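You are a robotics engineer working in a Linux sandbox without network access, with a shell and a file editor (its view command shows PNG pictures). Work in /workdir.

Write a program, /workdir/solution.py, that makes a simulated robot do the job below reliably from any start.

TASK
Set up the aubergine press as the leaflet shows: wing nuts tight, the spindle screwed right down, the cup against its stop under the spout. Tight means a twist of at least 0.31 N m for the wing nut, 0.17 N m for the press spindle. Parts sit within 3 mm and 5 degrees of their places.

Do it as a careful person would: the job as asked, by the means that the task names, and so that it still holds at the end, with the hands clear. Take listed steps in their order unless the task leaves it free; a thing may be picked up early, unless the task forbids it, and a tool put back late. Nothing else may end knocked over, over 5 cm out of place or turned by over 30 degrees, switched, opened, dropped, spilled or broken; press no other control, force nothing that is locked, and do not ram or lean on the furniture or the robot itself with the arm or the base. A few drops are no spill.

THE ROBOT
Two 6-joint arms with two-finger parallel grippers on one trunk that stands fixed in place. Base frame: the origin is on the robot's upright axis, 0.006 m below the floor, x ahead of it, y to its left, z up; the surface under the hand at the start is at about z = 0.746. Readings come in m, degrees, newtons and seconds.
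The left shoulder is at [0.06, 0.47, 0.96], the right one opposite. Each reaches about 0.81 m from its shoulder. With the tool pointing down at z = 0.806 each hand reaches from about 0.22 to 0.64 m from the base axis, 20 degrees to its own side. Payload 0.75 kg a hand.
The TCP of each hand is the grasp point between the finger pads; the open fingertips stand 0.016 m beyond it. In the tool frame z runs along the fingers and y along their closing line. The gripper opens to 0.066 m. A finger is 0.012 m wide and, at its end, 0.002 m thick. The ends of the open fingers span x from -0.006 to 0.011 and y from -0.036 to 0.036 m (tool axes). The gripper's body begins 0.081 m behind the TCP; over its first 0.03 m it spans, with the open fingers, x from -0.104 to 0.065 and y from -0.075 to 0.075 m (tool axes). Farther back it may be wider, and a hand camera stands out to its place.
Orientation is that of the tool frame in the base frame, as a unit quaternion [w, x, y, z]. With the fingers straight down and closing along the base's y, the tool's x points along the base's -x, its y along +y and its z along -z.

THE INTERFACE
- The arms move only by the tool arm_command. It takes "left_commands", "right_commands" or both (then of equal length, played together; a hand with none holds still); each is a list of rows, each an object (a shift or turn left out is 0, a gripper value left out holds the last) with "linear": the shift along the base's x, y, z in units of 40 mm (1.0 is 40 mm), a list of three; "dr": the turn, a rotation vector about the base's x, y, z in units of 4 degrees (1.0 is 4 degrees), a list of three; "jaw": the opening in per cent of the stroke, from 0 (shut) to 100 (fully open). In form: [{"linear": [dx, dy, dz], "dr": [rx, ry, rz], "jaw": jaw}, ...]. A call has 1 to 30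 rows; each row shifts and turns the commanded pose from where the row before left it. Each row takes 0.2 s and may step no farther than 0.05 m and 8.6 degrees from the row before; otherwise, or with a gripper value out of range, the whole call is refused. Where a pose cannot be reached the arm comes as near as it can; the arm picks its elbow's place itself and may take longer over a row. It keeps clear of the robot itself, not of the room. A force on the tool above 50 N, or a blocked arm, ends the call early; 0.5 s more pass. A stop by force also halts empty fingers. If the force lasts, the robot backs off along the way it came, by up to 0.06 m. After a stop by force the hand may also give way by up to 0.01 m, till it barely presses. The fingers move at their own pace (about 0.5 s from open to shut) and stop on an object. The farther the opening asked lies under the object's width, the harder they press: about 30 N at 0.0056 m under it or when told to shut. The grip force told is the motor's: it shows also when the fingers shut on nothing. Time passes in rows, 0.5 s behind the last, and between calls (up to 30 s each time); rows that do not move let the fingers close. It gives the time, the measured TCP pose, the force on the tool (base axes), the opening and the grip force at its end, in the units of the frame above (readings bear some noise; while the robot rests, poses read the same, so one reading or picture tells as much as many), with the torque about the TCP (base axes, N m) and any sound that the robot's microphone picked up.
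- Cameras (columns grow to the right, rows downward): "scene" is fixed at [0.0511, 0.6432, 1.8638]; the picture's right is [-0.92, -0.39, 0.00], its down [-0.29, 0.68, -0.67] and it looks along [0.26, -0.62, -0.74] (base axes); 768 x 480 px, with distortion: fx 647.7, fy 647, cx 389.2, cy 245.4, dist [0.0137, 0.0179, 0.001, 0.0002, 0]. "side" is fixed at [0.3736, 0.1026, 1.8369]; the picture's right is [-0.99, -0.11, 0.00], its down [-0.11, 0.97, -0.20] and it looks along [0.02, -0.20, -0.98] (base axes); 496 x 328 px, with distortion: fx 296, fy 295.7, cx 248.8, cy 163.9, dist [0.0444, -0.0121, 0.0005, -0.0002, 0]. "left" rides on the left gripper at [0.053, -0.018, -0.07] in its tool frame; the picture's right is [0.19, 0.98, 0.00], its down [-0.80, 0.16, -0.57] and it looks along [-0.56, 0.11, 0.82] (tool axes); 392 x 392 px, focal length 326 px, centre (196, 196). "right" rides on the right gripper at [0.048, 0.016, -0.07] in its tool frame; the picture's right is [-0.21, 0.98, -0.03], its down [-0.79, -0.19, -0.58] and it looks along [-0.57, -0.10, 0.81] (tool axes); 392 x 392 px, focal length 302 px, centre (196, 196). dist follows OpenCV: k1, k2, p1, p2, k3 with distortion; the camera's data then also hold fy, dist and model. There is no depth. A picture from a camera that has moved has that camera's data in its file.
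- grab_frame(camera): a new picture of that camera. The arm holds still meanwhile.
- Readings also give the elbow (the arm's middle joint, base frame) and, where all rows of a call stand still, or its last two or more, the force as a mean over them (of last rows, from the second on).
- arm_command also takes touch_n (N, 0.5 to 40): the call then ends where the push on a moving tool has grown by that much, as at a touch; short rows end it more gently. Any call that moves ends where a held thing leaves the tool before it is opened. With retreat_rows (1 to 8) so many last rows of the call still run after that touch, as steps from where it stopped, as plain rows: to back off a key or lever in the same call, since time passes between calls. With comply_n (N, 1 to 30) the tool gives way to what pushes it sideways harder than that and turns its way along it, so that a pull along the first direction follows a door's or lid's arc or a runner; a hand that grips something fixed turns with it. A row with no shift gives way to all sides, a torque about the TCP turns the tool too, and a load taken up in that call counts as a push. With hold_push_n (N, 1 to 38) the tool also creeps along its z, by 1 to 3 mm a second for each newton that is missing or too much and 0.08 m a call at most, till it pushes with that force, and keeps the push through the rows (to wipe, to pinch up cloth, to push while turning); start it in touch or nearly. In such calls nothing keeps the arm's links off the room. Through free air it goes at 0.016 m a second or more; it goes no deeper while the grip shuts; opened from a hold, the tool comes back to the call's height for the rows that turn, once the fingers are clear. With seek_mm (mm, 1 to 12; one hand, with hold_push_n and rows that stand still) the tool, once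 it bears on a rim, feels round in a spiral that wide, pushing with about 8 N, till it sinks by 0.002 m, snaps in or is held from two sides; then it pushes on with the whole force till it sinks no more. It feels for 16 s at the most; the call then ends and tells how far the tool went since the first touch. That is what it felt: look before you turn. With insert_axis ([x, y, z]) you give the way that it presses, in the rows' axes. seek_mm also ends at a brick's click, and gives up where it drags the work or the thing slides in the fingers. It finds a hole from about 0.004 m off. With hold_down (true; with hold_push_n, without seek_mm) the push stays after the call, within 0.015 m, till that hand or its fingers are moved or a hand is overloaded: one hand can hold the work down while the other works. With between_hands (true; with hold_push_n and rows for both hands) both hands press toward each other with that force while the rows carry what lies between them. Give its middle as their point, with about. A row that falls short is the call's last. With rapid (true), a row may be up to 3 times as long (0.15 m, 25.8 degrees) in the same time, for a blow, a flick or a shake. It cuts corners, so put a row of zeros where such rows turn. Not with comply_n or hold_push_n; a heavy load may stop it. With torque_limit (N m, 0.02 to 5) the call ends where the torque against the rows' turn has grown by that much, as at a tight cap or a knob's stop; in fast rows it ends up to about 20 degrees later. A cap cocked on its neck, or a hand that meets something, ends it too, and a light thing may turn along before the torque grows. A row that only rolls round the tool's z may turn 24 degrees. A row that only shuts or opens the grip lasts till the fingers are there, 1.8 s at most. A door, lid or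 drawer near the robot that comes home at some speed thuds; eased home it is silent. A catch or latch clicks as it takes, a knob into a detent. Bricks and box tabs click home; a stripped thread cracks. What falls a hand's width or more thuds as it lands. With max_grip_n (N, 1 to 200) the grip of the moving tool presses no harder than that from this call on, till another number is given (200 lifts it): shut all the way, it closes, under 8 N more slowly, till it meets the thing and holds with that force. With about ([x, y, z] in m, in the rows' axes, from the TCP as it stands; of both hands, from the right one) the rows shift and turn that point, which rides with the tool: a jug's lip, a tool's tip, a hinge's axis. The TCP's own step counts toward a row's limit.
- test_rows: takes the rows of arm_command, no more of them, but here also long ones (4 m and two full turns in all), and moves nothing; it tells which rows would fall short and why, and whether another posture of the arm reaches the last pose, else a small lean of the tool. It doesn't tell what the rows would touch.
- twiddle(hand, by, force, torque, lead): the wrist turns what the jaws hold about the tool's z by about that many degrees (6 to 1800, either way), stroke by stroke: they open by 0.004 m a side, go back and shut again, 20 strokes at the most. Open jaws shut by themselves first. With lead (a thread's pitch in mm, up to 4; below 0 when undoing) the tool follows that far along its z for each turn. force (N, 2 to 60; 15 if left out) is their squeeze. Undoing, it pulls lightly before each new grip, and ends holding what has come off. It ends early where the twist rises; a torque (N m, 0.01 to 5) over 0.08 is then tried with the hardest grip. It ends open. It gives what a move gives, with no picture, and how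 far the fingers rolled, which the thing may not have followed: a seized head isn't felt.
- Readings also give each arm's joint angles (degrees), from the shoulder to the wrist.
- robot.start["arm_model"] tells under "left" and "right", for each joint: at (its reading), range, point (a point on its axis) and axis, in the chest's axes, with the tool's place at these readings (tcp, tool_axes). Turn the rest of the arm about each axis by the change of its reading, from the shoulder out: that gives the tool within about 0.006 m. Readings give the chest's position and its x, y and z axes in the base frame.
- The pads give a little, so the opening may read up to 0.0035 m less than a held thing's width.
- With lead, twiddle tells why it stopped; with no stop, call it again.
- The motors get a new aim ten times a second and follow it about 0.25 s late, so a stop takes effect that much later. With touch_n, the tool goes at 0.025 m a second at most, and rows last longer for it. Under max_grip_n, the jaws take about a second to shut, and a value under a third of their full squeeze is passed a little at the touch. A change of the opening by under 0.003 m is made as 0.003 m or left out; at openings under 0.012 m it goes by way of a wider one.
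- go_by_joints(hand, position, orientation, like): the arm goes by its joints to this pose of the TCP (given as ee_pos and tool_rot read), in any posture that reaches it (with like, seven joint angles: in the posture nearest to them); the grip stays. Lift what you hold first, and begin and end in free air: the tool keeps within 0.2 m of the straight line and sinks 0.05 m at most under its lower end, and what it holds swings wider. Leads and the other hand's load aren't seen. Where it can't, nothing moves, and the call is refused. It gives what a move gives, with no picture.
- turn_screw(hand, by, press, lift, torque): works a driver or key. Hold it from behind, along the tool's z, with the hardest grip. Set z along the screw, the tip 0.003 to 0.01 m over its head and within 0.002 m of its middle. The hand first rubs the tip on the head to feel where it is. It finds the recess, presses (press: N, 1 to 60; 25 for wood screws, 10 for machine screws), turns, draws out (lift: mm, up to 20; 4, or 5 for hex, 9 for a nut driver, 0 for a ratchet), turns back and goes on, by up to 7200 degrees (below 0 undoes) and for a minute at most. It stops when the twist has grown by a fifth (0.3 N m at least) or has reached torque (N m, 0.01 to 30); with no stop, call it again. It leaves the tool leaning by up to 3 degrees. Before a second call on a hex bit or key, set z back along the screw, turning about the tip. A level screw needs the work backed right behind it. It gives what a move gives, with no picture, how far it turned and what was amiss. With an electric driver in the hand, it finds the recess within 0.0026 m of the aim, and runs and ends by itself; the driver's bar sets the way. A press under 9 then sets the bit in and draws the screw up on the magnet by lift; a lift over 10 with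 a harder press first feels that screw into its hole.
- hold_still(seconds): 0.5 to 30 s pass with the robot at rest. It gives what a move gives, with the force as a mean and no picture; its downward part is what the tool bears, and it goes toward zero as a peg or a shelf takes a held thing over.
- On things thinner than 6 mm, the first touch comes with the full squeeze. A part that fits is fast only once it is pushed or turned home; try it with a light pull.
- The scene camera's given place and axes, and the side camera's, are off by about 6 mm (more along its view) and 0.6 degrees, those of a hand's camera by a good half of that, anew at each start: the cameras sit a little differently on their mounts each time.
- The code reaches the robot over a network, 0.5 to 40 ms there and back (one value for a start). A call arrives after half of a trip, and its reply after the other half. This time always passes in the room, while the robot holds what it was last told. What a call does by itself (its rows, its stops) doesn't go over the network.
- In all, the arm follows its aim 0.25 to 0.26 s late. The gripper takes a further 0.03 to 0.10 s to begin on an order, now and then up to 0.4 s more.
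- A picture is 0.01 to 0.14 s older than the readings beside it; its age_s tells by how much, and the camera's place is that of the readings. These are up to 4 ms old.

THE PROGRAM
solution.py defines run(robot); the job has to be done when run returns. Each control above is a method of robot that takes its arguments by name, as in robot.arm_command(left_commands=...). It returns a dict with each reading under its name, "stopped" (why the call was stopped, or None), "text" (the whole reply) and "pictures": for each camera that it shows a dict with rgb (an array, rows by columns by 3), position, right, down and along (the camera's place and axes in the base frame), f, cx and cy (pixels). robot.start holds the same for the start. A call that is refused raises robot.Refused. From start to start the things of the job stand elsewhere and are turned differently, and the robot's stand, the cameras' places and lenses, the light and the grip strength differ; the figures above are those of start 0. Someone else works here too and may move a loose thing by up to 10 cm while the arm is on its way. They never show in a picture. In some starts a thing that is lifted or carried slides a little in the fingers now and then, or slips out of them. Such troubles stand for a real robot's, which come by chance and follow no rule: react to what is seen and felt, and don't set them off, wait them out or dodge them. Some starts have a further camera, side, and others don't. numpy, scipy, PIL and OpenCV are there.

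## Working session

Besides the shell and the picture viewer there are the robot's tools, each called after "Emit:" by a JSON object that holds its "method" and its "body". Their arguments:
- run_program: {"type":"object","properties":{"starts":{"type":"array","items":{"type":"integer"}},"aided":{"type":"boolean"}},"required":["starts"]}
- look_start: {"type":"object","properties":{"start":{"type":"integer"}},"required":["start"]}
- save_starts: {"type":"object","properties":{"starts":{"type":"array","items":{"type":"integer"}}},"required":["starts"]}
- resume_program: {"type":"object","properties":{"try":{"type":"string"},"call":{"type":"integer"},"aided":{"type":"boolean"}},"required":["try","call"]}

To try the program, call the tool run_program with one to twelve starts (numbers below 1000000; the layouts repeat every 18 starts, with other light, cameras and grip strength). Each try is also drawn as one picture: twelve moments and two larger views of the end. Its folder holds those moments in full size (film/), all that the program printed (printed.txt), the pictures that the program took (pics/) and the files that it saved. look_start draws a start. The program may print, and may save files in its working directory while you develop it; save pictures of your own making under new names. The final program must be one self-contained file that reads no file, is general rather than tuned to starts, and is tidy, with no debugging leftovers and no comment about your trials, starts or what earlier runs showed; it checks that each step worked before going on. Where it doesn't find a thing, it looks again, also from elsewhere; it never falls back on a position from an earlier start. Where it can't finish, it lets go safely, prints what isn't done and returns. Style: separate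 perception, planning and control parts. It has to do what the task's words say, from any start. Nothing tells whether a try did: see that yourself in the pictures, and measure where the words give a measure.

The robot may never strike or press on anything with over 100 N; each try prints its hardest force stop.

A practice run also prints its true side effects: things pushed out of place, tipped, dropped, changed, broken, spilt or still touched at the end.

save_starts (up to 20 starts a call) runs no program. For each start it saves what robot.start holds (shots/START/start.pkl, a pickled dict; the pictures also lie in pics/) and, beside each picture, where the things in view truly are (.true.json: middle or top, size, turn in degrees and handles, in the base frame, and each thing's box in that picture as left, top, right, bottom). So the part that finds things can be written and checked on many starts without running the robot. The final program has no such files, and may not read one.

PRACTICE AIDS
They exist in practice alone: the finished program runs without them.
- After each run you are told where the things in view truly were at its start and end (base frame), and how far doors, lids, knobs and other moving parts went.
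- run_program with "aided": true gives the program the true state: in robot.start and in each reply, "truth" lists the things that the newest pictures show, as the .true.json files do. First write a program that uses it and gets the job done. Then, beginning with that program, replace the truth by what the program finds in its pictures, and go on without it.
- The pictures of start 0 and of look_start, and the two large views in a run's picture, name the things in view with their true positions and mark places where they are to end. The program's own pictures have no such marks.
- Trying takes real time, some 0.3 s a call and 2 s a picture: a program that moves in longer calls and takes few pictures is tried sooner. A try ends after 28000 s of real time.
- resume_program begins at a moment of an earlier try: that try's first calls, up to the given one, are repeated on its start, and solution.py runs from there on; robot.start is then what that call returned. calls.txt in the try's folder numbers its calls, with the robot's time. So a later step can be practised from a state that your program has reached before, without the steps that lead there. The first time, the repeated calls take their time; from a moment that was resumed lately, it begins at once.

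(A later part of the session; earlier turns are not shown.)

Emit:
{"method": "run_program", "body": {"starts": [115,116,117,118,119,120,121,144]}}

```text
start 115: the program ran to its end; ended at 2529 s after 1512 calls; force stops 0; side effects: none; picture: runs/040_start115/film.png
truly, at the start (base frame, m): press basket middle [0.477, 0.168, 0.78], turned -95.0 degrees; wooden plunger middle [0.692, 0.196, 0.764], turned -136.0 degrees; spacer tube middle [0.604, -0.284, 0.845], turned -152.0 degrees; spacer tube middle [0.584, -0.33, 0.845], turned -114.0 degrees; crossbar middle [0.404, -0.312, 0.751], turned -105.0 degrees; drip cup middle [0.591, 0.082, 0.762], turned -86.0 degrees; wing nut middle [0.467, 0.257, 0.754], turned -140.0 degrees; wing nut middle [0.616, 0.209, 0.754], turned -113.0 degrees; press spindle middle [0.563, -0.411, 0.792], turned 61.0 degrees
truly, at the end (base frame, m): press basket middle [0.549, -0.096, 0.847], turned -115.0 degrees; wooden plunger middle [0.549, -0.094, 0.879], turned -173.0 degrees; spacer tube middle [0.533, -0.177, 0.83], turned 157.0 degrees; spacer tube middle [0.566, -0.013, 0.83], turned -175.0 degrees; crossbar middle [0.55, -0.095, 0.91], turned -101.0 degrees; drip cup middle [0.454, -0.076, 0.776], turned -96.0 degrees; wing nut middle [0.565, -0.013, 0.925], turned 64.0 degrees; wing nut middle [0.532, -0.177, 0.925], turned 138.0 degrees; press spindle middle [0.55, -0.095, 0.944], turned -128.0 degrees
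The basket is in place.
The plunger is in place.
The first tube is in place.
The second tube is in place.
The crossbar is in place.
The first nut is tight.
The second nut is tight.
The spindle is tight.
The cup is in place.
The press is set up.

start 116: the program ran to its end; ended at 2661 s after 1603 calls; force stops 0; side effects: none; picture: runs/040_start116/film.png
truly, at the start (base frame, m): press basket middle [0.461, 0.164, 0.779], turned -69.0 degrees; wooden plunger middle [0.628, 0.173, 0.763], turned -83.0 degrees; spacer tube middle [0.559, -0.321, 0.845], turned -63.0 degrees; spacer tube middle [0.624, -0.355, 0.845], turned -111.0 degrees; crossbar middle [0.336, -0.257, 0.75], turned -110.0 degrees; drip cup middle [0.671, 0.266, 0.76], turned -71.0 degrees; wing nut middle [0.476, 0.356, 0.752], turned -48.0 degrees; wing nut middle [0.495, 0.259, 0.752], turned -108.0 degrees; press spindle middle [0.646, -0.431, 0.791], turned 159.0 degrees
truly, at the end (base frame, m): press basket middle [0.55, -0.068, 0.847], turned -74.0 degrees; wooden plunger middle [0.55, -0.067, 0.88], turned -59.0 degrees; spacer tube middle [0.542, -0.153, 0.83], turned -48.0 degrees; spacer tube middle [0.558, 0.016, 0.83], turned -6.0 degrees; crossbar middle [0.549, -0.068, 0.912], turned -95.0 degrees; drip cup middle [0.452, -0.059, 0.775], turned -78.0 degrees; wing nut middle [0.541, -0.153, 0.928], turned -166.0 degrees; wing nut middle [0.557, 0.016, 0.928], turned -42.0 degrees; press spindle middle [0.549, -0.068, 0.947], turned 121.0 degrees
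The basket is in place.
The plunger is in place.
The first tube is in place.
The second tube is in place.
The crossbar is in place.
The first nut is tight.
The second nut is tight.
The spindle is tight.
The cup is in place.
The press is set up.

start 117: the program ran to its end; ended at 2774 s after 1680 calls; force stops 4, the hardest at 50 N; side effects: none; picture: runs/040_start117/film.png
truly, at the start (base frame, m): press basket middle [0.527, 0.127, 0.785], turned -65.0 degrees; wooden plunger middle [0.66, 0.046, 0.769], turned -95.0 degrees; spacer tube middle [0.576, -0.33, 0.854], turned 102.0 degrees; spacer tube middle [0.571, -0.362, 0.854], turned -37.0 degrees; crossbar middle [0.375, -0.39, 0.755], turned -80.0 degrees; drip cup middle [0.703, 0.176, 0.766], turned -60.0 degrees; wing nut middle [0.452, 0.177, 0.757], turned -51.0 degrees; wing nut middle [0.427, 0.131, 0.757], turned -135.0 degrees; press spindle middle [0.526, -0.45, 0.798], turned 128.0 degrees; peg block middle [0.556, -0.4, 0.773], turned -121.0 degrees
truly, at the end (base frame, m): press basket middle [0.543, -0.124, 0.856], turned -106.0 degrees; wooden plunger middle [0.543, -0.123, 0.89], turned -166.0 degrees; spacer tube middle [0.526, -0.211, 0.838], turned 104.0 degrees; spacer tube middle [0.56, -0.038, 0.838], turned -126.0 degrees; crossbar middle [0.543, -0.124, 0.923], turned 79.0 degrees; drip cup middle [0.443, -0.105, 0.782], turned -93.0 degrees; wing nut middle [0.526, -0.211, 0.939], turned -22.0 degrees; wing nut middle [0.559, -0.038, 0.939], turned -89.0 degrees; press spindle middle [0.543, -0.124, 0.958], turned -78.0 degrees; peg block middle [0.556, -0.4, 0.773], turned -121.0 degrees
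The basket is in place.
The plunger is in place.
The first tube is in place.
The second tube is in place.
The crossbar is in place.
The first nut is tight.
The second nut is tight.
The spindle is tight.
The cup is in place.
The press is set up.

start 118: the program ran to its end; ended at 2635 s after 1543 calls; force stops 0; side effects: none; picture: runs/040_start118/film.png
truly, at the start (base frame, m): press basket middle [0.449, 0.197, 0.775], turned -118.0 degrees; wooden plunger middle [0.621, 0.241, 0.759], turned -88.0 degrees; spacer tube middle [0.552, -0.235, 0.841], turned 58.0 degrees; spacer tube middle [0.577, -0.254, 0.841], turned -81.0 degrees; crossbar middle [0.442, -0.301, 0.746], turned -97.0 degrees; drip cup middle [0.715, 0.271, 0.756], turned -59.0 degrees; wing nut middle [0.428, 0.324, 0.748], turned -102.0 degrees; wing nut middle [0.643, 0.345, 0.748], turned -124.0 degrees; press spindle middle [0.613, -0.331, 0.787], turned 9.0 degrees
truly, at the end (base frame, m): press basket middle [0.577, -0.005, 0.843], turned -41.0 degrees; wooden plunger middle [0.578, -0.004, 0.876], turned -139.0 degrees; spacer tube middle [0.581, 0.08, 0.826], turned 114.0 degrees; spacer tube middle [0.576, -0.09, 0.826], turned -62.0 degrees; crossbar middle [0.578, -0.005, 0.908], turned -92.0 degrees; drip cup middle [0.48, -0.002, 0.771], turned -39.0 degrees; wing nut middle [0.575, -0.09, 0.924], turned 139.0 degrees; wing nut middle [0.581, 0.08, 0.924], turned 71.0 degrees; press spindle middle [0.578, -0.005, 0.943], turned 48.0 degrees
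The basket is in place.
The plunger is in place.
The first tube is in place.
The second tube is in place.
The crossbar is in place.
The first nut is tight.
The second nut is tight.
The spindle is tight.
The cup is in place.
The press is set up.

start 119: the program ran to its end; ended at 3255 s after 2033 calls; force stops 1, the hardest at 50 N; side effects: none; picture: runs/040_start119/film.png
truly, at the start (base frame, m): press basket middle [0.39, 0.181, 0.786], turned -95.0 degrees; wooden plunger middle [0.649, 0.132, 0.769], turned -65.0 degrees; spacer tube middle [0.641, -0.331, 0.851], turned 114.0 degrees; spacer tube middle [0.631, -0.385, 0.851], turned 49.0 degrees; crossbar middle [0.466, -0.331, 0.757], turned -93.0 degrees; drip cup middle [0.612, 0.276, 0.767], turned -36.0 degrees; wing nut middle [0.424, 0.326, 0.759], turned -91.0 degrees; wing nut middle [0.531, 0.258, 0.759], turned -76.0 degrees; press spindle middle [0.629, -0.435, 0.797], turned -68.0 degrees
truly, at the end (base frame, m): press basket middle [0.564, -0.056, 0.853], turned 143.0 degrees; wooden plunger middle [0.565, -0.058, 0.886], turned -46.0 degrees; spacer tube middle [0.564, -0.141, 0.836], turned 130.0 degrees; spacer tube middle [0.565, 0.027, 0.836], turned 174.0 degrees; crossbar middle [0.564, -0.057, 0.917], turned -90.0 degrees; drip cup middle [0.467, -0.057, 0.782], turned -16.0 degrees; wing nut middle [0.564, -0.141, 0.933], turned -130.0 degrees; wing nut middle [0.564, 0.027, 0.933], turned -13.0 degrees; press spindle middle [0.564, -0.057, 0.952], turned -172.0 degrees
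The basket is in place.
The plunger is in place.
The first tube is in place.
The second tube is in place.
The crossbar is in place.
The first nut is tight.
The second nut is tight.
The spindle is tight.
The cup is in place.
The press is set up.

start 120: the program ran to its end; ended at 2557 s after 1512 calls; force stops 0; side effects: none; picture: runs/040_start120/film.png
truly, at the start (base frame, m): press basket middle [0.491, 0.196, 0.778], turned -65.0 degrees; wooden plunger middle [0.702, 0.18, 0.762], turned -96.0 degrees; spacer tube middle [0.571, -0.245, 0.843], turned -167.0 degrees; spacer tube middle [0.576, -0.282, 0.843], turned 90.0 degrees; crossbar middle [0.382, -0.374, 0.749], turned -109.0 degrees; drip cup middle [0.576, 0.215, 0.76], turned -67.0 degrees; wing nut middle [0.497, 0.328, 0.752], turned -96.0 degrees; wing nut middle [0.636, 0.302, 0.752], turned -158.0 degrees; press spindle middle [0.615, -0.358, 0.79], turned 150.0 degrees; peg block middle [0.601, -0.305, 0.766], turned -75.0 degrees
truly, at the end (base frame, m): press basket middle [0.564, -0.06, 0.845], turned -34.0 degrees; wooden plunger middle [0.564, -0.059, 0.877], turned -94.0 degrees; spacer tube middle [0.553, -0.143, 0.828], turned -156.0 degrees; spacer tube middle [0.575, 0.022, 0.828], turned 113.0 degrees; crossbar middle [0.564, -0.06, 0.908], turned 82.0 degrees; drip cup middle [0.468, -0.047, 0.774], turned -116.0 degrees; wing nut middle [0.575, 0.022, 0.923], turned 140.0 degrees; wing nut middle [0.552, -0.143, 0.923], turned -129.0 degrees; press spindle middle [0.564, -0.06, 0.942], turned 49.0 degrees
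The basket is in place.
The plunger is in place.
The first tube is in place.
The second tube is in place.
The crossbar is in place.
The first nut is tight.
The second nut is tight.
The spindle is tight.
The cup is in place.
The press is set up.

start 121: the program ran to its end; ended at 2502 s after 1485 calls; force stops 0; side effects: none; picture: runs/040_start121/film.png
truly, at the start (base frame, m): press basket middle [0.422, 0.184, 0.788], turned -102.0 degrees; wooden plunger middle [0.553, 0.226, 0.771], turned -109.0 degrees; spacer tube middle [0.572, -0.237, 0.855], turned 151.0 degrees; spacer tube middle [0.567, -0.302, 0.855], turned 74.0 degrees; crossbar middle [0.379, -0.224, 0.758], turned -76.0 degrees; drip cup middle [0.644, 0.364, 0.768], turned -45.0 degrees; wing nut middle [0.436, 0.278, 0.76], turned -97.0 degrees; wing nut middle [0.492, 0.292, 0.76], turned -106.0 degrees; press spindle middle [0.614, -0.368, 0.8], turned 13.0 degrees; peg block middle [0.588, -0.316, 0.775], turned -64.0 degrees
truly, at the end (base frame, m): press basket middle [0.55, -0.033, 0.857], turned -15.0 degrees; wooden plunger middle [0.551, -0.032, 0.891], turned -173.0 degrees; spacer tube middle [0.559, 0.056, 0.84], turned -166.0 degrees; spacer tube middle [0.543, -0.117, 0.84], turned 99.0 degrees; crossbar middle [0.551, -0.031, 0.924], turned -95.0 degrees; drip cup middle [0.45, -0.022, 0.784], turned -100.0 degrees; wing nut middle [0.543, -0.118, 0.94], turned -136.0 degrees; wing nut middle [0.558, 0.056, 0.94], turned -48.0 degrees; press spindle middle [0.551, -0.031, 0.959], turned 2.0 degrees
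The basket is in place.
The plunger is in place.
The first tube is in place.
The second tube is in place.
The crossbar is in place.
The first nut is tight.
The second nut is tight.
The spindle is tight.
The cup is in place.
The press is set up.

start 144: the program ran to its end; ended at 2649 s after 1592 calls; force stops 0; side effects: none; picture: runs/040_start144/film.png
truly, at the start (base frame, m): press basket middle [0.42, 0.106, 0.787], turned -104.0 degrees; wooden plunger middle [0.544, 0.041, 0.769], turned -104.0 degrees; spacer tube middle [0.493, -0.375, 0.858], turned -11.0 degrees; spacer tube middle [0.515, -0.437, 0.858], turned 5.0 degrees; crossbar middle [0.285, -0.41, 0.756], turned -109.0 degrees; drip cup middle [0.664, 0.166, 0.767], turned -133.0 degrees; wing nut middle [0.497, 0.164, 0.758], turned -104.0 degrees; wing nut middle [0.646, 0.079, 0.758], turned -132.0 degrees; press spindle middle [0.584, -0.49, 0.8], turned -133.0 degrees; peg block middle [0.542, -0.447, 0.774], turned -46.0 degrees
truly, at the end (base frame, m): press basket middle [0.533, -0.169, 0.86], turned -145.0 degrees; wooden plunger middle [0.534, -0.169, 0.895], turned -135.0 degrees; spacer tube middle [0.551, -0.08, 0.841], turned 59.0 degrees; spacer tube middle [0.515, -0.258, 0.841], turned 10.0 degrees; crossbar middle [0.533, -0.169, 0.929], turned 79.0 degrees; drip cup middle [0.43, -0.149, 0.783], turned -113.0 degrees; wing nut middle [0.515, -0.259, 0.946], turned 60.0 degrees; wing nut middle [0.55, -0.08, 0.946], turned -96.0 degrees; press spindle middle [0.533, -0.169, 0.966], turned 58.0 degrees; peg block middle [0.542, -0.447, 0.774], turned -46.0 degrees
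The basket is in place.
The plunger is in place.
The first tube is in place.
The second tube is in place.
The crossbar is in place.
The first nut is tight.
The second nut is tight.
The spindle is tight.
The cup is in place.
The press is set up.
```

```bash
cd /workdir && cmp solution.py final_v34.py && wc -l solution.py && ls -d */ | head -50 && ls -t runs 2>/dev/null | head -20
```

```text
2305 solution.py
dev/
exp/
pics/
runs/
shots/
src/
src_v14/
src_v22/
src_v23/
src_v29/
src_v30/
src_v31/
src_v32/
src_v33/
src_v34/
start0/
tmp/
040_start119
040_start117
040_start116
040_start144
040_start118
040_start120
040_start115
040_start121
039_start2
039_start3
039_start10
039_start9
039_start6
039_start8
039_start1
038_start2
038_start1
038_start5
038_start4
038_start6
```

Emit:
{"method": "run_program", "body": {"starts": [122,123,124,125,127,128,129,130]}}

```text
start 122: the program ran to its end; ended at 2572 s after 1490 calls; force stops 0; side effects: none; picture: runs/041_start122/film.png
truly, at the start (base frame, m): press basket middle [0.465, 0.197, 0.771], turned -139.0 degrees; wooden plunger middle [0.636, 0.17, 0.754], turned -124.0 degrees; spacer tube middle [0.548, -0.324, 0.839], turned 163.0 degrees; spacer tube middle [0.522, -0.364, 0.839], turned -27.0 degrees; crossbar middle [0.369, -0.275, 0.741], turned -98.0 degrees; drip cup middle [0.68, 0.279, 0.752], turned -124.0 degrees; wing nut middle [0.375, 0.243, 0.743], turned -70.0 degrees; wing nut middle [0.568, 0.201, 0.743], turned -76.0 degrees; press spindle middle [0.512, -0.431, 0.783], turned 139.0 degrees; peg block middle [0.532, -0.376, 0.758], turned -110.0 degrees
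truly, at the end (base frame, m): press basket middle [0.554, -0.032, 0.841], turned 168.0 degrees; wooden plunger middle [0.554, -0.032, 0.874], turned -108.0 degrees; spacer tube middle [0.546, -0.119, 0.823], turned 108.0 degrees; spacer tube middle [0.56, 0.054, 0.823], turned -74.0 degrees; crossbar middle [0.553, -0.032, 0.907], turned 86.0 degrees; drip cup middle [0.453, -0.025, 0.767], turned -136.0 degrees; wing nut middle [0.547, -0.12, 0.923], turned -170.0 degrees; wing nut middle [0.56, 0.054, 0.923], turned -60.0 degrees; press spindle middle [0.553, -0.032, 0.942], turned -164.0 degrees
The basket is in place.
The plunger is in place.
The first tube is in place.
The second tube is in place.
The crossbar is in place.
The first nut is tight.
The second nut is tight.
The spindle is tight.
The cup is in place.
The press is set up.

start 123: the program ran to its end; ended at 2561 s after 1519 calls; force stops 0; side effects: none; picture: runs/041_start123/film.png
truly, at the start (base frame, m): press basket middle [0.39, 0.061, 0.774], turned -88.0 degrees; wooden plunger middle [0.657, 0.092, 0.757], turned -68.0 degrees; spacer tube middle [0.583, -0.295, 0.842], turned -116.0 degrees; spacer tube middle [0.607, -0.326, 0.842], turned -108.0 degrees; crossbar middle [0.45, -0.332, 0.744], turned -141.0 degrees; drip cup middle [0.538, 0.186, 0.755], turned -128.0 degrees; wing nut middle [0.453, 0.208, 0.746], turned -70.0 degrees; wing nut middle [0.643, 0.224, 0.746], turned -72.0 degrees; press spindle middle [0.619, -0.414, 0.786], turned 82.0 degrees
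truly, at the end (base frame, m): press basket middle [0.565, -0.077, 0.844], turned -34.0 degrees; wooden plunger middle [0.565, -0.077, 0.877], turned -106.0 degrees; spacer tube middle [0.576, 0.009, 0.826], turned 57.0 degrees; spacer tube middle [0.555, -0.163, 0.826], turned -26.0 degrees; crossbar middle [0.566, -0.077, 0.91], turned -97.0 degrees; drip cup middle [0.465, -0.066, 0.77], turned -165.0 degrees; wing nut middle [0.555, -0.163, 0.926], turned 125.0 degrees; wing nut middle [0.575, 0.01, 0.926], turned -128.0 degrees; press spindle middle [0.566, -0.077, 0.946], turned 176.0 degrees
The basket is in place.
The plunger is in place.
The first tube is in place.
The second tube is in place.
The crossbar is in place.
The first nut is tight.
The second nut is tight.
The spindle is tight.
The cup is in place.
The press is set up.

start 124: the program ran to its end; ended at 2656 s after 1547 calls; force stops 1, the hardest at 50 N; side effects: none; picture: runs/041_start124/film.png
truly, at the start (base frame, m): press basket middle [0.392, 0.101, 0.776], turned -83.0 degrees; wooden plunger middle [0.582, 0.154, 0.758], turned -115.0 degrees; spacer tube middle [0.604, -0.309, 0.847], turned -134.0 degrees; spacer tube middle [0.582, -0.368, 0.847], turned -78.0 degrees; crossbar middle [0.384, -0.299, 0.744], turned -87.0 degrees; drip cup middle [0.623, 0.323, 0.756], turned -94.0 degrees; wing nut middle [0.482, 0.313, 0.747], turned -44.0 degrees; wing nut middle [0.507, 0.187, 0.747], turned -103.0 degrees; press spindle middle [0.584, -0.442, 0.789], turned -26.0 degrees
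truly, at the end (base frame, m): press basket middle [0.559, -0.072, 0.85], turned 162.0 degrees; wooden plunger middle [0.558, -0.071, 0.885], turned -79.0 degrees; spacer tube middle [0.565, 0.019, 0.831], turned -18.0 degrees; spacer tube middle [0.554, -0.164, 0.831], turned -67.0 degrees; crossbar middle [0.559, -0.073, 0.92], turned -94.0 degrees; drip cup middle [0.454, -0.066, 0.772], turned -77.0 degrees; wing nut middle [0.553, -0.164, 0.937], turned -51.0 degrees; wing nut middle [0.564, 0.019, 0.937], turned 64.0 degrees; press spindle middle [0.559, -0.073, 0.957], turned 118.0 degrees
The basket is in place.
The plunger is in place.
The first tube is in place.
The second tube is in place.
The crossbar is in place.
The first nut is tight.
The second nut is tight.
The spindle is tight.
The cup is in place.
The press is set up.

start 125: the program ran to its end; ended at 2668 s after 1535 calls; force stops 0; side effects: none; picture: runs/041_start125/film.png
truly, at the start (base frame, m): press basket middle [0.449, 0.156, 0.775], turned -91.0 degrees; wooden plunger middle [0.654, 0.204, 0.758], turned -123.0 degrees; spacer tube middle [0.649, -0.26, 0.844], turned 33.0 degrees; spacer tube middle [0.618, -0.314, 0.844], turned -44.0 degrees; crossbar middle [0.406, -0.289, 0.745], turned -91.0 degrees; drip cup middle [0.673, 0.309, 0.756], turned -138.0 degrees; wing nut middle [0.461, 0.323, 0.747], turned -54.0 degrees; wing nut middle [0.568, 0.285, 0.747], turned -88.0 degrees; press spindle middle [0.563, -0.339, 0.788], turned -67.0 degrees; peg block middle [0.608, -0.3, 0.762], turned -138.0 degrees
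truly, at the end (base frame, m): press basket middle [0.568, -0.018, 0.846], turned 131.0 degrees; wooden plunger middle [0.568, -0.017, 0.881], turned -105.0 degrees; spacer tube middle [0.567, -0.106, 0.828], turned 50.0 degrees; spacer tube middle [0.57, 0.072, 0.828], turned 48.0 degrees; crossbar middle [0.568, -0.017, 0.914], turned -91.0 degrees; drip cup middle [0.465, -0.015, 0.771], turned -144.0 degrees; wing nut middle [0.566, -0.105, 0.93], turned 91.0 degrees; wing nut middle [0.569, 0.072, 0.93], turned -148.0 degrees; press spindle middle [0.568, -0.017, 0.95], turned 75.0 degrees
The basket is in place.
The plunger is in place.
The first tube is in place.
The second tube is in place.
The crossbar is in place.
The first nut is tight.
The second nut is tight.
The spindle is tight.
The cup is in place.
The press is set up.

start 127: the program ran to its end; ended at 2498 s after 1489 calls; force stops 0; side effects: none; picture: runs/041_start127/film.png
truly, at the start (base frame, m): press basket middle [0.434, 0.27, 0.787], turned -88.0 degrees; wooden plunger middle [0.599, 0.257, 0.771], turned -132.0 degrees; spacer tube middle [0.595, -0.256, 0.854], turned -71.0 degrees; spacer tube middle [0.608, -0.285, 0.854], turned -45.0 degrees; crossbar middle [0.411, -0.335, 0.758], turned -99.0 degrees; drip cup middle [0.698, 0.388, 0.768], turned -85.0 degrees; wing nut middle [0.534, 0.389, 0.76], turned -93.0 degrees; wing nut middle [0.414, 0.369, 0.76], turned -86.0 degrees; press spindle middle [0.558, -0.359, 0.799], turned -144.0 degrees
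truly, at the end (base frame, m): press basket middle [0.553, 0.023, 0.856], turned 172.0 degrees; wooden plunger middle [0.551, 0.023, 0.889], turned -174.0 degrees; spacer tube middle [0.549, 0.109, 0.838], turned 30.0 degrees; spacer tube middle [0.554, -0.062, 0.838], turned 35.0 degrees; crossbar middle [0.551, 0.023, 0.921], turned -89.0 degrees; drip cup middle [0.453, 0.021, 0.783], turned -103.0 degrees; wing nut middle [0.549, 0.109, 0.937], turned -75.0 degrees; wing nut middle [0.554, -0.062, 0.937], turned 3.0 degrees; press spindle middle [0.551, 0.023, 0.956], turned -44.0 degrees
The basket is in place.
The plunger is in place.
The first tube is in place.
The second tube is in place.
The crossbar is in place.
The first nut is tight.
The second nut is tight.
The spindle is tight.
The cup is in place.
The press is set up.

start 128: the program ran to its end; ended at 2641 s after 1527 calls; force stops 0; side effects: none; picture: runs/041_start128/film.png
truly, at the start (base frame, m): press basket middle [0.447, 0.251, 0.782], turned -106.0 degrees; wooden plunger middle [0.553, 0.268, 0.765], turned -73.0 degrees; spacer tube middle [0.591, -0.214, 0.853], turned 52.0 degrees; spacer tube middle [0.579, -0.283, 0.853], turned -96.0 degrees; crossbar middle [0.357, -0.278, 0.751], turned -111.0 degrees; drip cup middle [0.67, 0.247, 0.762], turned -57.0 degrees; wing nut middle [0.428, 0.354, 0.753], turned -96.0 degrees; wing nut middle [0.528, 0.385, 0.753], turned -51.0 degrees; press spindle middle [0.57, -0.331, 0.795], turned -172.0 degrees
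truly, at the end (base frame, m): press basket middle [0.577, 0.018, 0.855], turned -34.0 degrees; wooden plunger middle [0.578, 0.017, 0.89], turned -133.0 degrees; spacer tube middle [0.581, -0.073, 0.837], turned 50.0 degrees; spacer tube middle [0.575, 0.108, 0.837], turned -30.0 degrees; crossbar middle [0.579, 0.017, 0.924], turned -88.0 degrees; drip cup middle [0.473, 0.015, 0.778], turned -61.0 degrees; wing nut middle [0.575, 0.109, 0.941], turned -106.0 degrees; wing nut middle [0.582, -0.073, 0.941], turned 148.0 degrees; press spindle middle [0.579, 0.017, 0.961], turned 38.0 degrees
The basket is in place.
The plunger is in place.
The first tube is in place.
The second tube is in place.
The crossbar is in place.
The first nut is tight.
The second nut is tight.
The spindle is tight.
The cup is in place.
The press is set up.

start 129: the program ran to its end; ended at 2593 s after 1572 calls; force stops 0; side effects: none; picture: runs/041_start129/film.png
truly, at the start (base frame, m): press basket middle [0.425, 0.126, 0.773], turned -99.0 degrees; wooden plunger middle [0.556, 0.109, 0.756], turned -90.0 degrees; spacer tube middle [0.541, -0.276, 0.844], turned 108.0 degrees; spacer tube middle [0.549, -0.353, 0.844], turned 123.0 degrees; crossbar middle [0.331, -0.251, 0.742], turned -83.0 degrees; drip cup middle [0.682, 0.294, 0.753], turned -100.0 degrees; wing nut middle [0.59, 0.233, 0.744], turned -103.0 degrees; wing nut middle [0.476, 0.308, 0.744], turned -123.0 degrees; press spindle middle [0.558, -0.405, 0.786], turned 75.0 degrees; peg block middle [0.557, -0.344, 0.76], turned -89.0 degrees
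truly, at the end (base frame, m): press basket middle [0.556, -0.081, 0.846], turned -99.0 degrees; wooden plunger middle [0.555, -0.081, 0.881], turned -139.0 degrees; spacer tube middle [0.544, -0.171, 0.828], turned 109.0 degrees; spacer tube middle [0.567, 0.009, 0.828], turned 25.0 degrees; crossbar middle [0.555, -0.08, 0.915], turned -97.0 degrees; drip cup middle [0.451, -0.067, 0.769], turned -116.0 degrees; wing nut middle [0.543, -0.171, 0.932], turned -73.0 degrees; wing nut middle [0.567, 0.009, 0.932], turned -122.0 degrees; press spindle middle [0.555, -0.08, 0.952], turned -56.0 degrees
The basket is in place.
The plunger is in place.
The first tube is in place.
The second tube is in place.
The crossbar is in place.
The first nut is tight.
The second nut is tight.
The spindle is tight.
The cup is in place.
The press is set up.

start 130: the program ran to its end; ended at 2457 s after 1439 calls; force stops 0; side effects: none; picture: runs/041_start130/film.png
truly, at the start (base frame, m): press basket middle [0.452, 0.128, 0.782], turned -129.0 degrees; wooden plunger middle [0.673, 0.119, 0.765], turned -112.0 degrees; spacer tube middle [0.623, -0.338, 0.852], turned 167.0 degrees; spacer tube middle [0.606, -0.385, 0.852], turned 152.0 degrees; crossbar middle [0.416, -0.405, 0.751], turned -81.0 degrees; drip cup middle [0.72, 0.219, 0.762], turned -99.0 degrees; wing nut middle [0.48, 0.242, 0.753], turned -101.0 degrees; wing nut middle [0.574, 0.221, 0.753], turned -95.0 degrees; press spindle middle [0.605, -0.487, 0.795], turned -155.0 degrees
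truly, at the end (base frame, m): press basket middle [0.578, -0.101, 0.854], turned 104.0 degrees; wooden plunger middle [0.578, -0.101, 0.889], turned -159.0 degrees; spacer tube middle [0.563, -0.192, 0.836], turned 179.0 degrees; spacer tube middle [0.592, -0.013, 0.836], turned 72.0 degrees; crossbar middle [0.577, -0.102, 0.924], turned 81.0 degrees; drip cup middle [0.473, -0.087, 0.778], turned -99.0 degrees; wing nut middle [0.563, -0.192, 0.94], turned 103.0 degrees; wing nut middle [0.591, -0.013, 0.94], turned -130.0 degrees; press spindle middle [0.577, -0.102, 0.96], turned -104.0 degrees
The basket is in place.
The plunger is in place.
The first tube is in place.
The second tube is in place.
The crossbar is in place.
The first nut is tight.
The second nut is tight.
The spindle is tight.
The cup is in place.
The press is set up.
```

View /workdir/runs/041_start127/film.png

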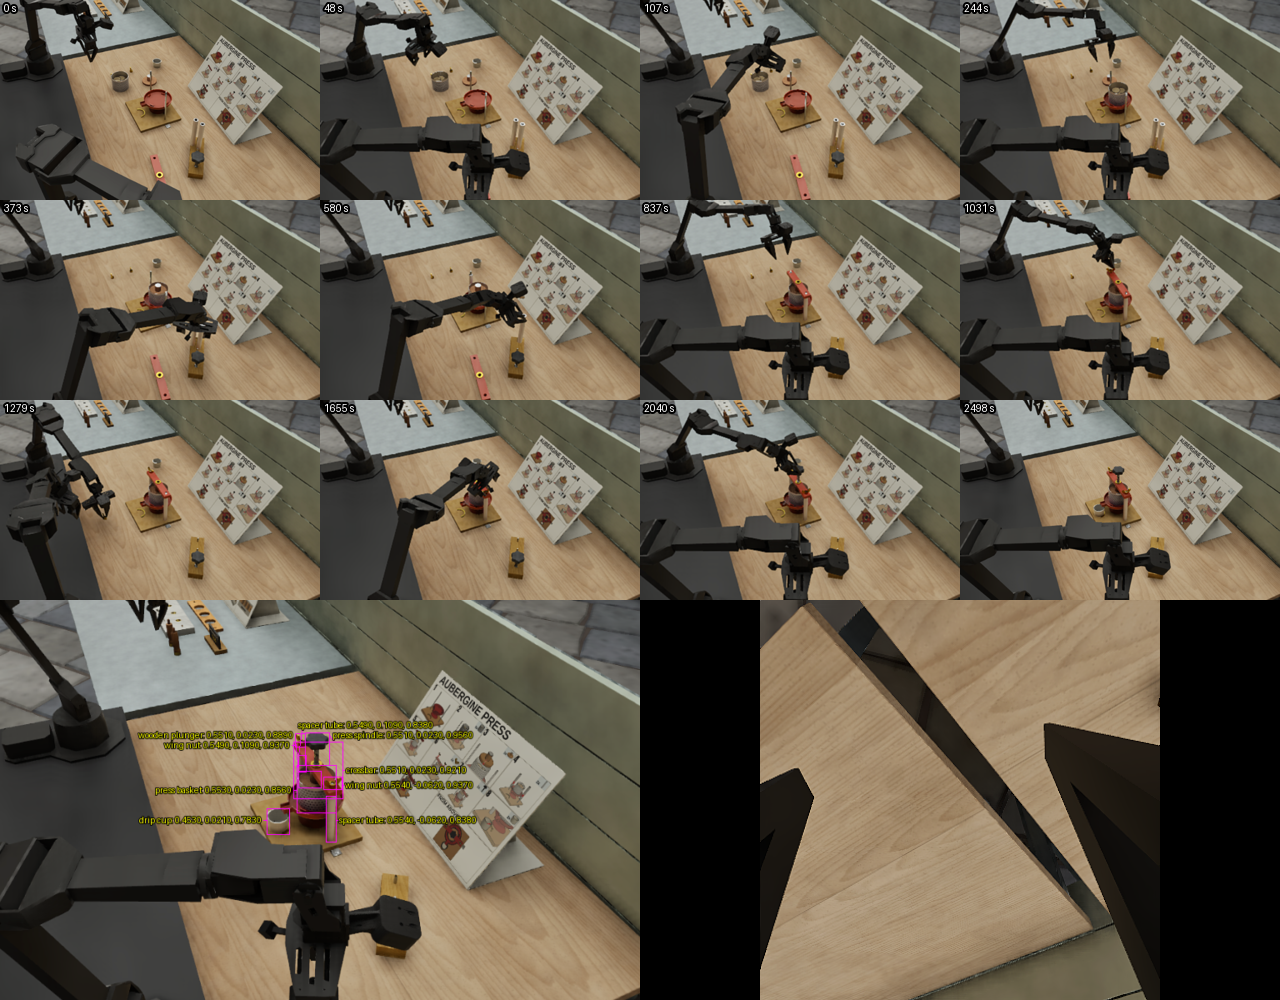

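```bash
cd /workdir && cmp solution.py final_v34.py && echo same; grep -nE "open\(|pickle|np\.load|np\.save|imwrite|imread|truth|say\(|TODO|debug|start [0-9]|trial" solution.py | head; grep -n "^import\|^from\|^# ---\|^# ===" solution.py; sed -n 1,30p solution.py; ls runs/041_start127; cat runs/040_start119/printed.txt
```

```text
same
6:import itertools
7:import math
8:from collections import namedtuple
9:from contextlib import suppress
11:import cv2
12:import numpy as np
13:from scipy import ndimage, sparse
14:from scipy.optimize import least_squares
15:from scipy.sparse.csgraph import connected_components
16:from scipy.spatial import ConvexHull
17:from scipy.spatial.transform import Rotation
30:# ======================================================================================
32:# ======================================================================================
183:# ======================================================================================
185:# ======================================================================================
383:# ======================================================================================
385:# ======================================================================================
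660:# ======================================================================================
662:# ======================================================================================
894:# ======================================================================================
896:# ======================================================================================
1019:# ======================================================================================
1021:# ======================================================================================
1474:# ======================================================================================
1476:# ======================================================================================
1699:# ======================================================================================
1701:# ======================================================================================
2155:# ======================================================================================
2157:# ======================================================================================
"""Sets up the aubergine press with two soft six-joint arms.

Parts of this file: geometry, shapes, perception, planning, control, and the job itself.
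Lengths are in metres and angles in radians unless a name says otherwise.
"""
import itertools
import math
from collections import namedtuple
from contextlib import suppress

import cv2
import numpy as np
from scipy import ndimage, sparse
from scipy.optimize import least_squares
from scipy.sparse.csgraph import connected_components
from scipy.spatial import ConvexHull
from scipy.spatial.transform import Rotation

DEG = math.pi / 180
MM = 1e-3
UP = np.array([0.0, 0.0, 1.0])
SIDE = {"left": 1.0, "right": -1.0}
OTHER = {"left": "right", "right": "left"}


class Trouble(Exception):
    """A step did not work out."""


# ======================================================================================
calls.txt
film
film.png
pics
printed.txt
solution.py
The basket is in place.
The plunger is in place.
The first tube is in place.
The second tube is in place.
The crossbar is in place.
The first nut is tight.
The second nut is tight.
The spindle is tight.
The cup is in place.
The press is set up.
```

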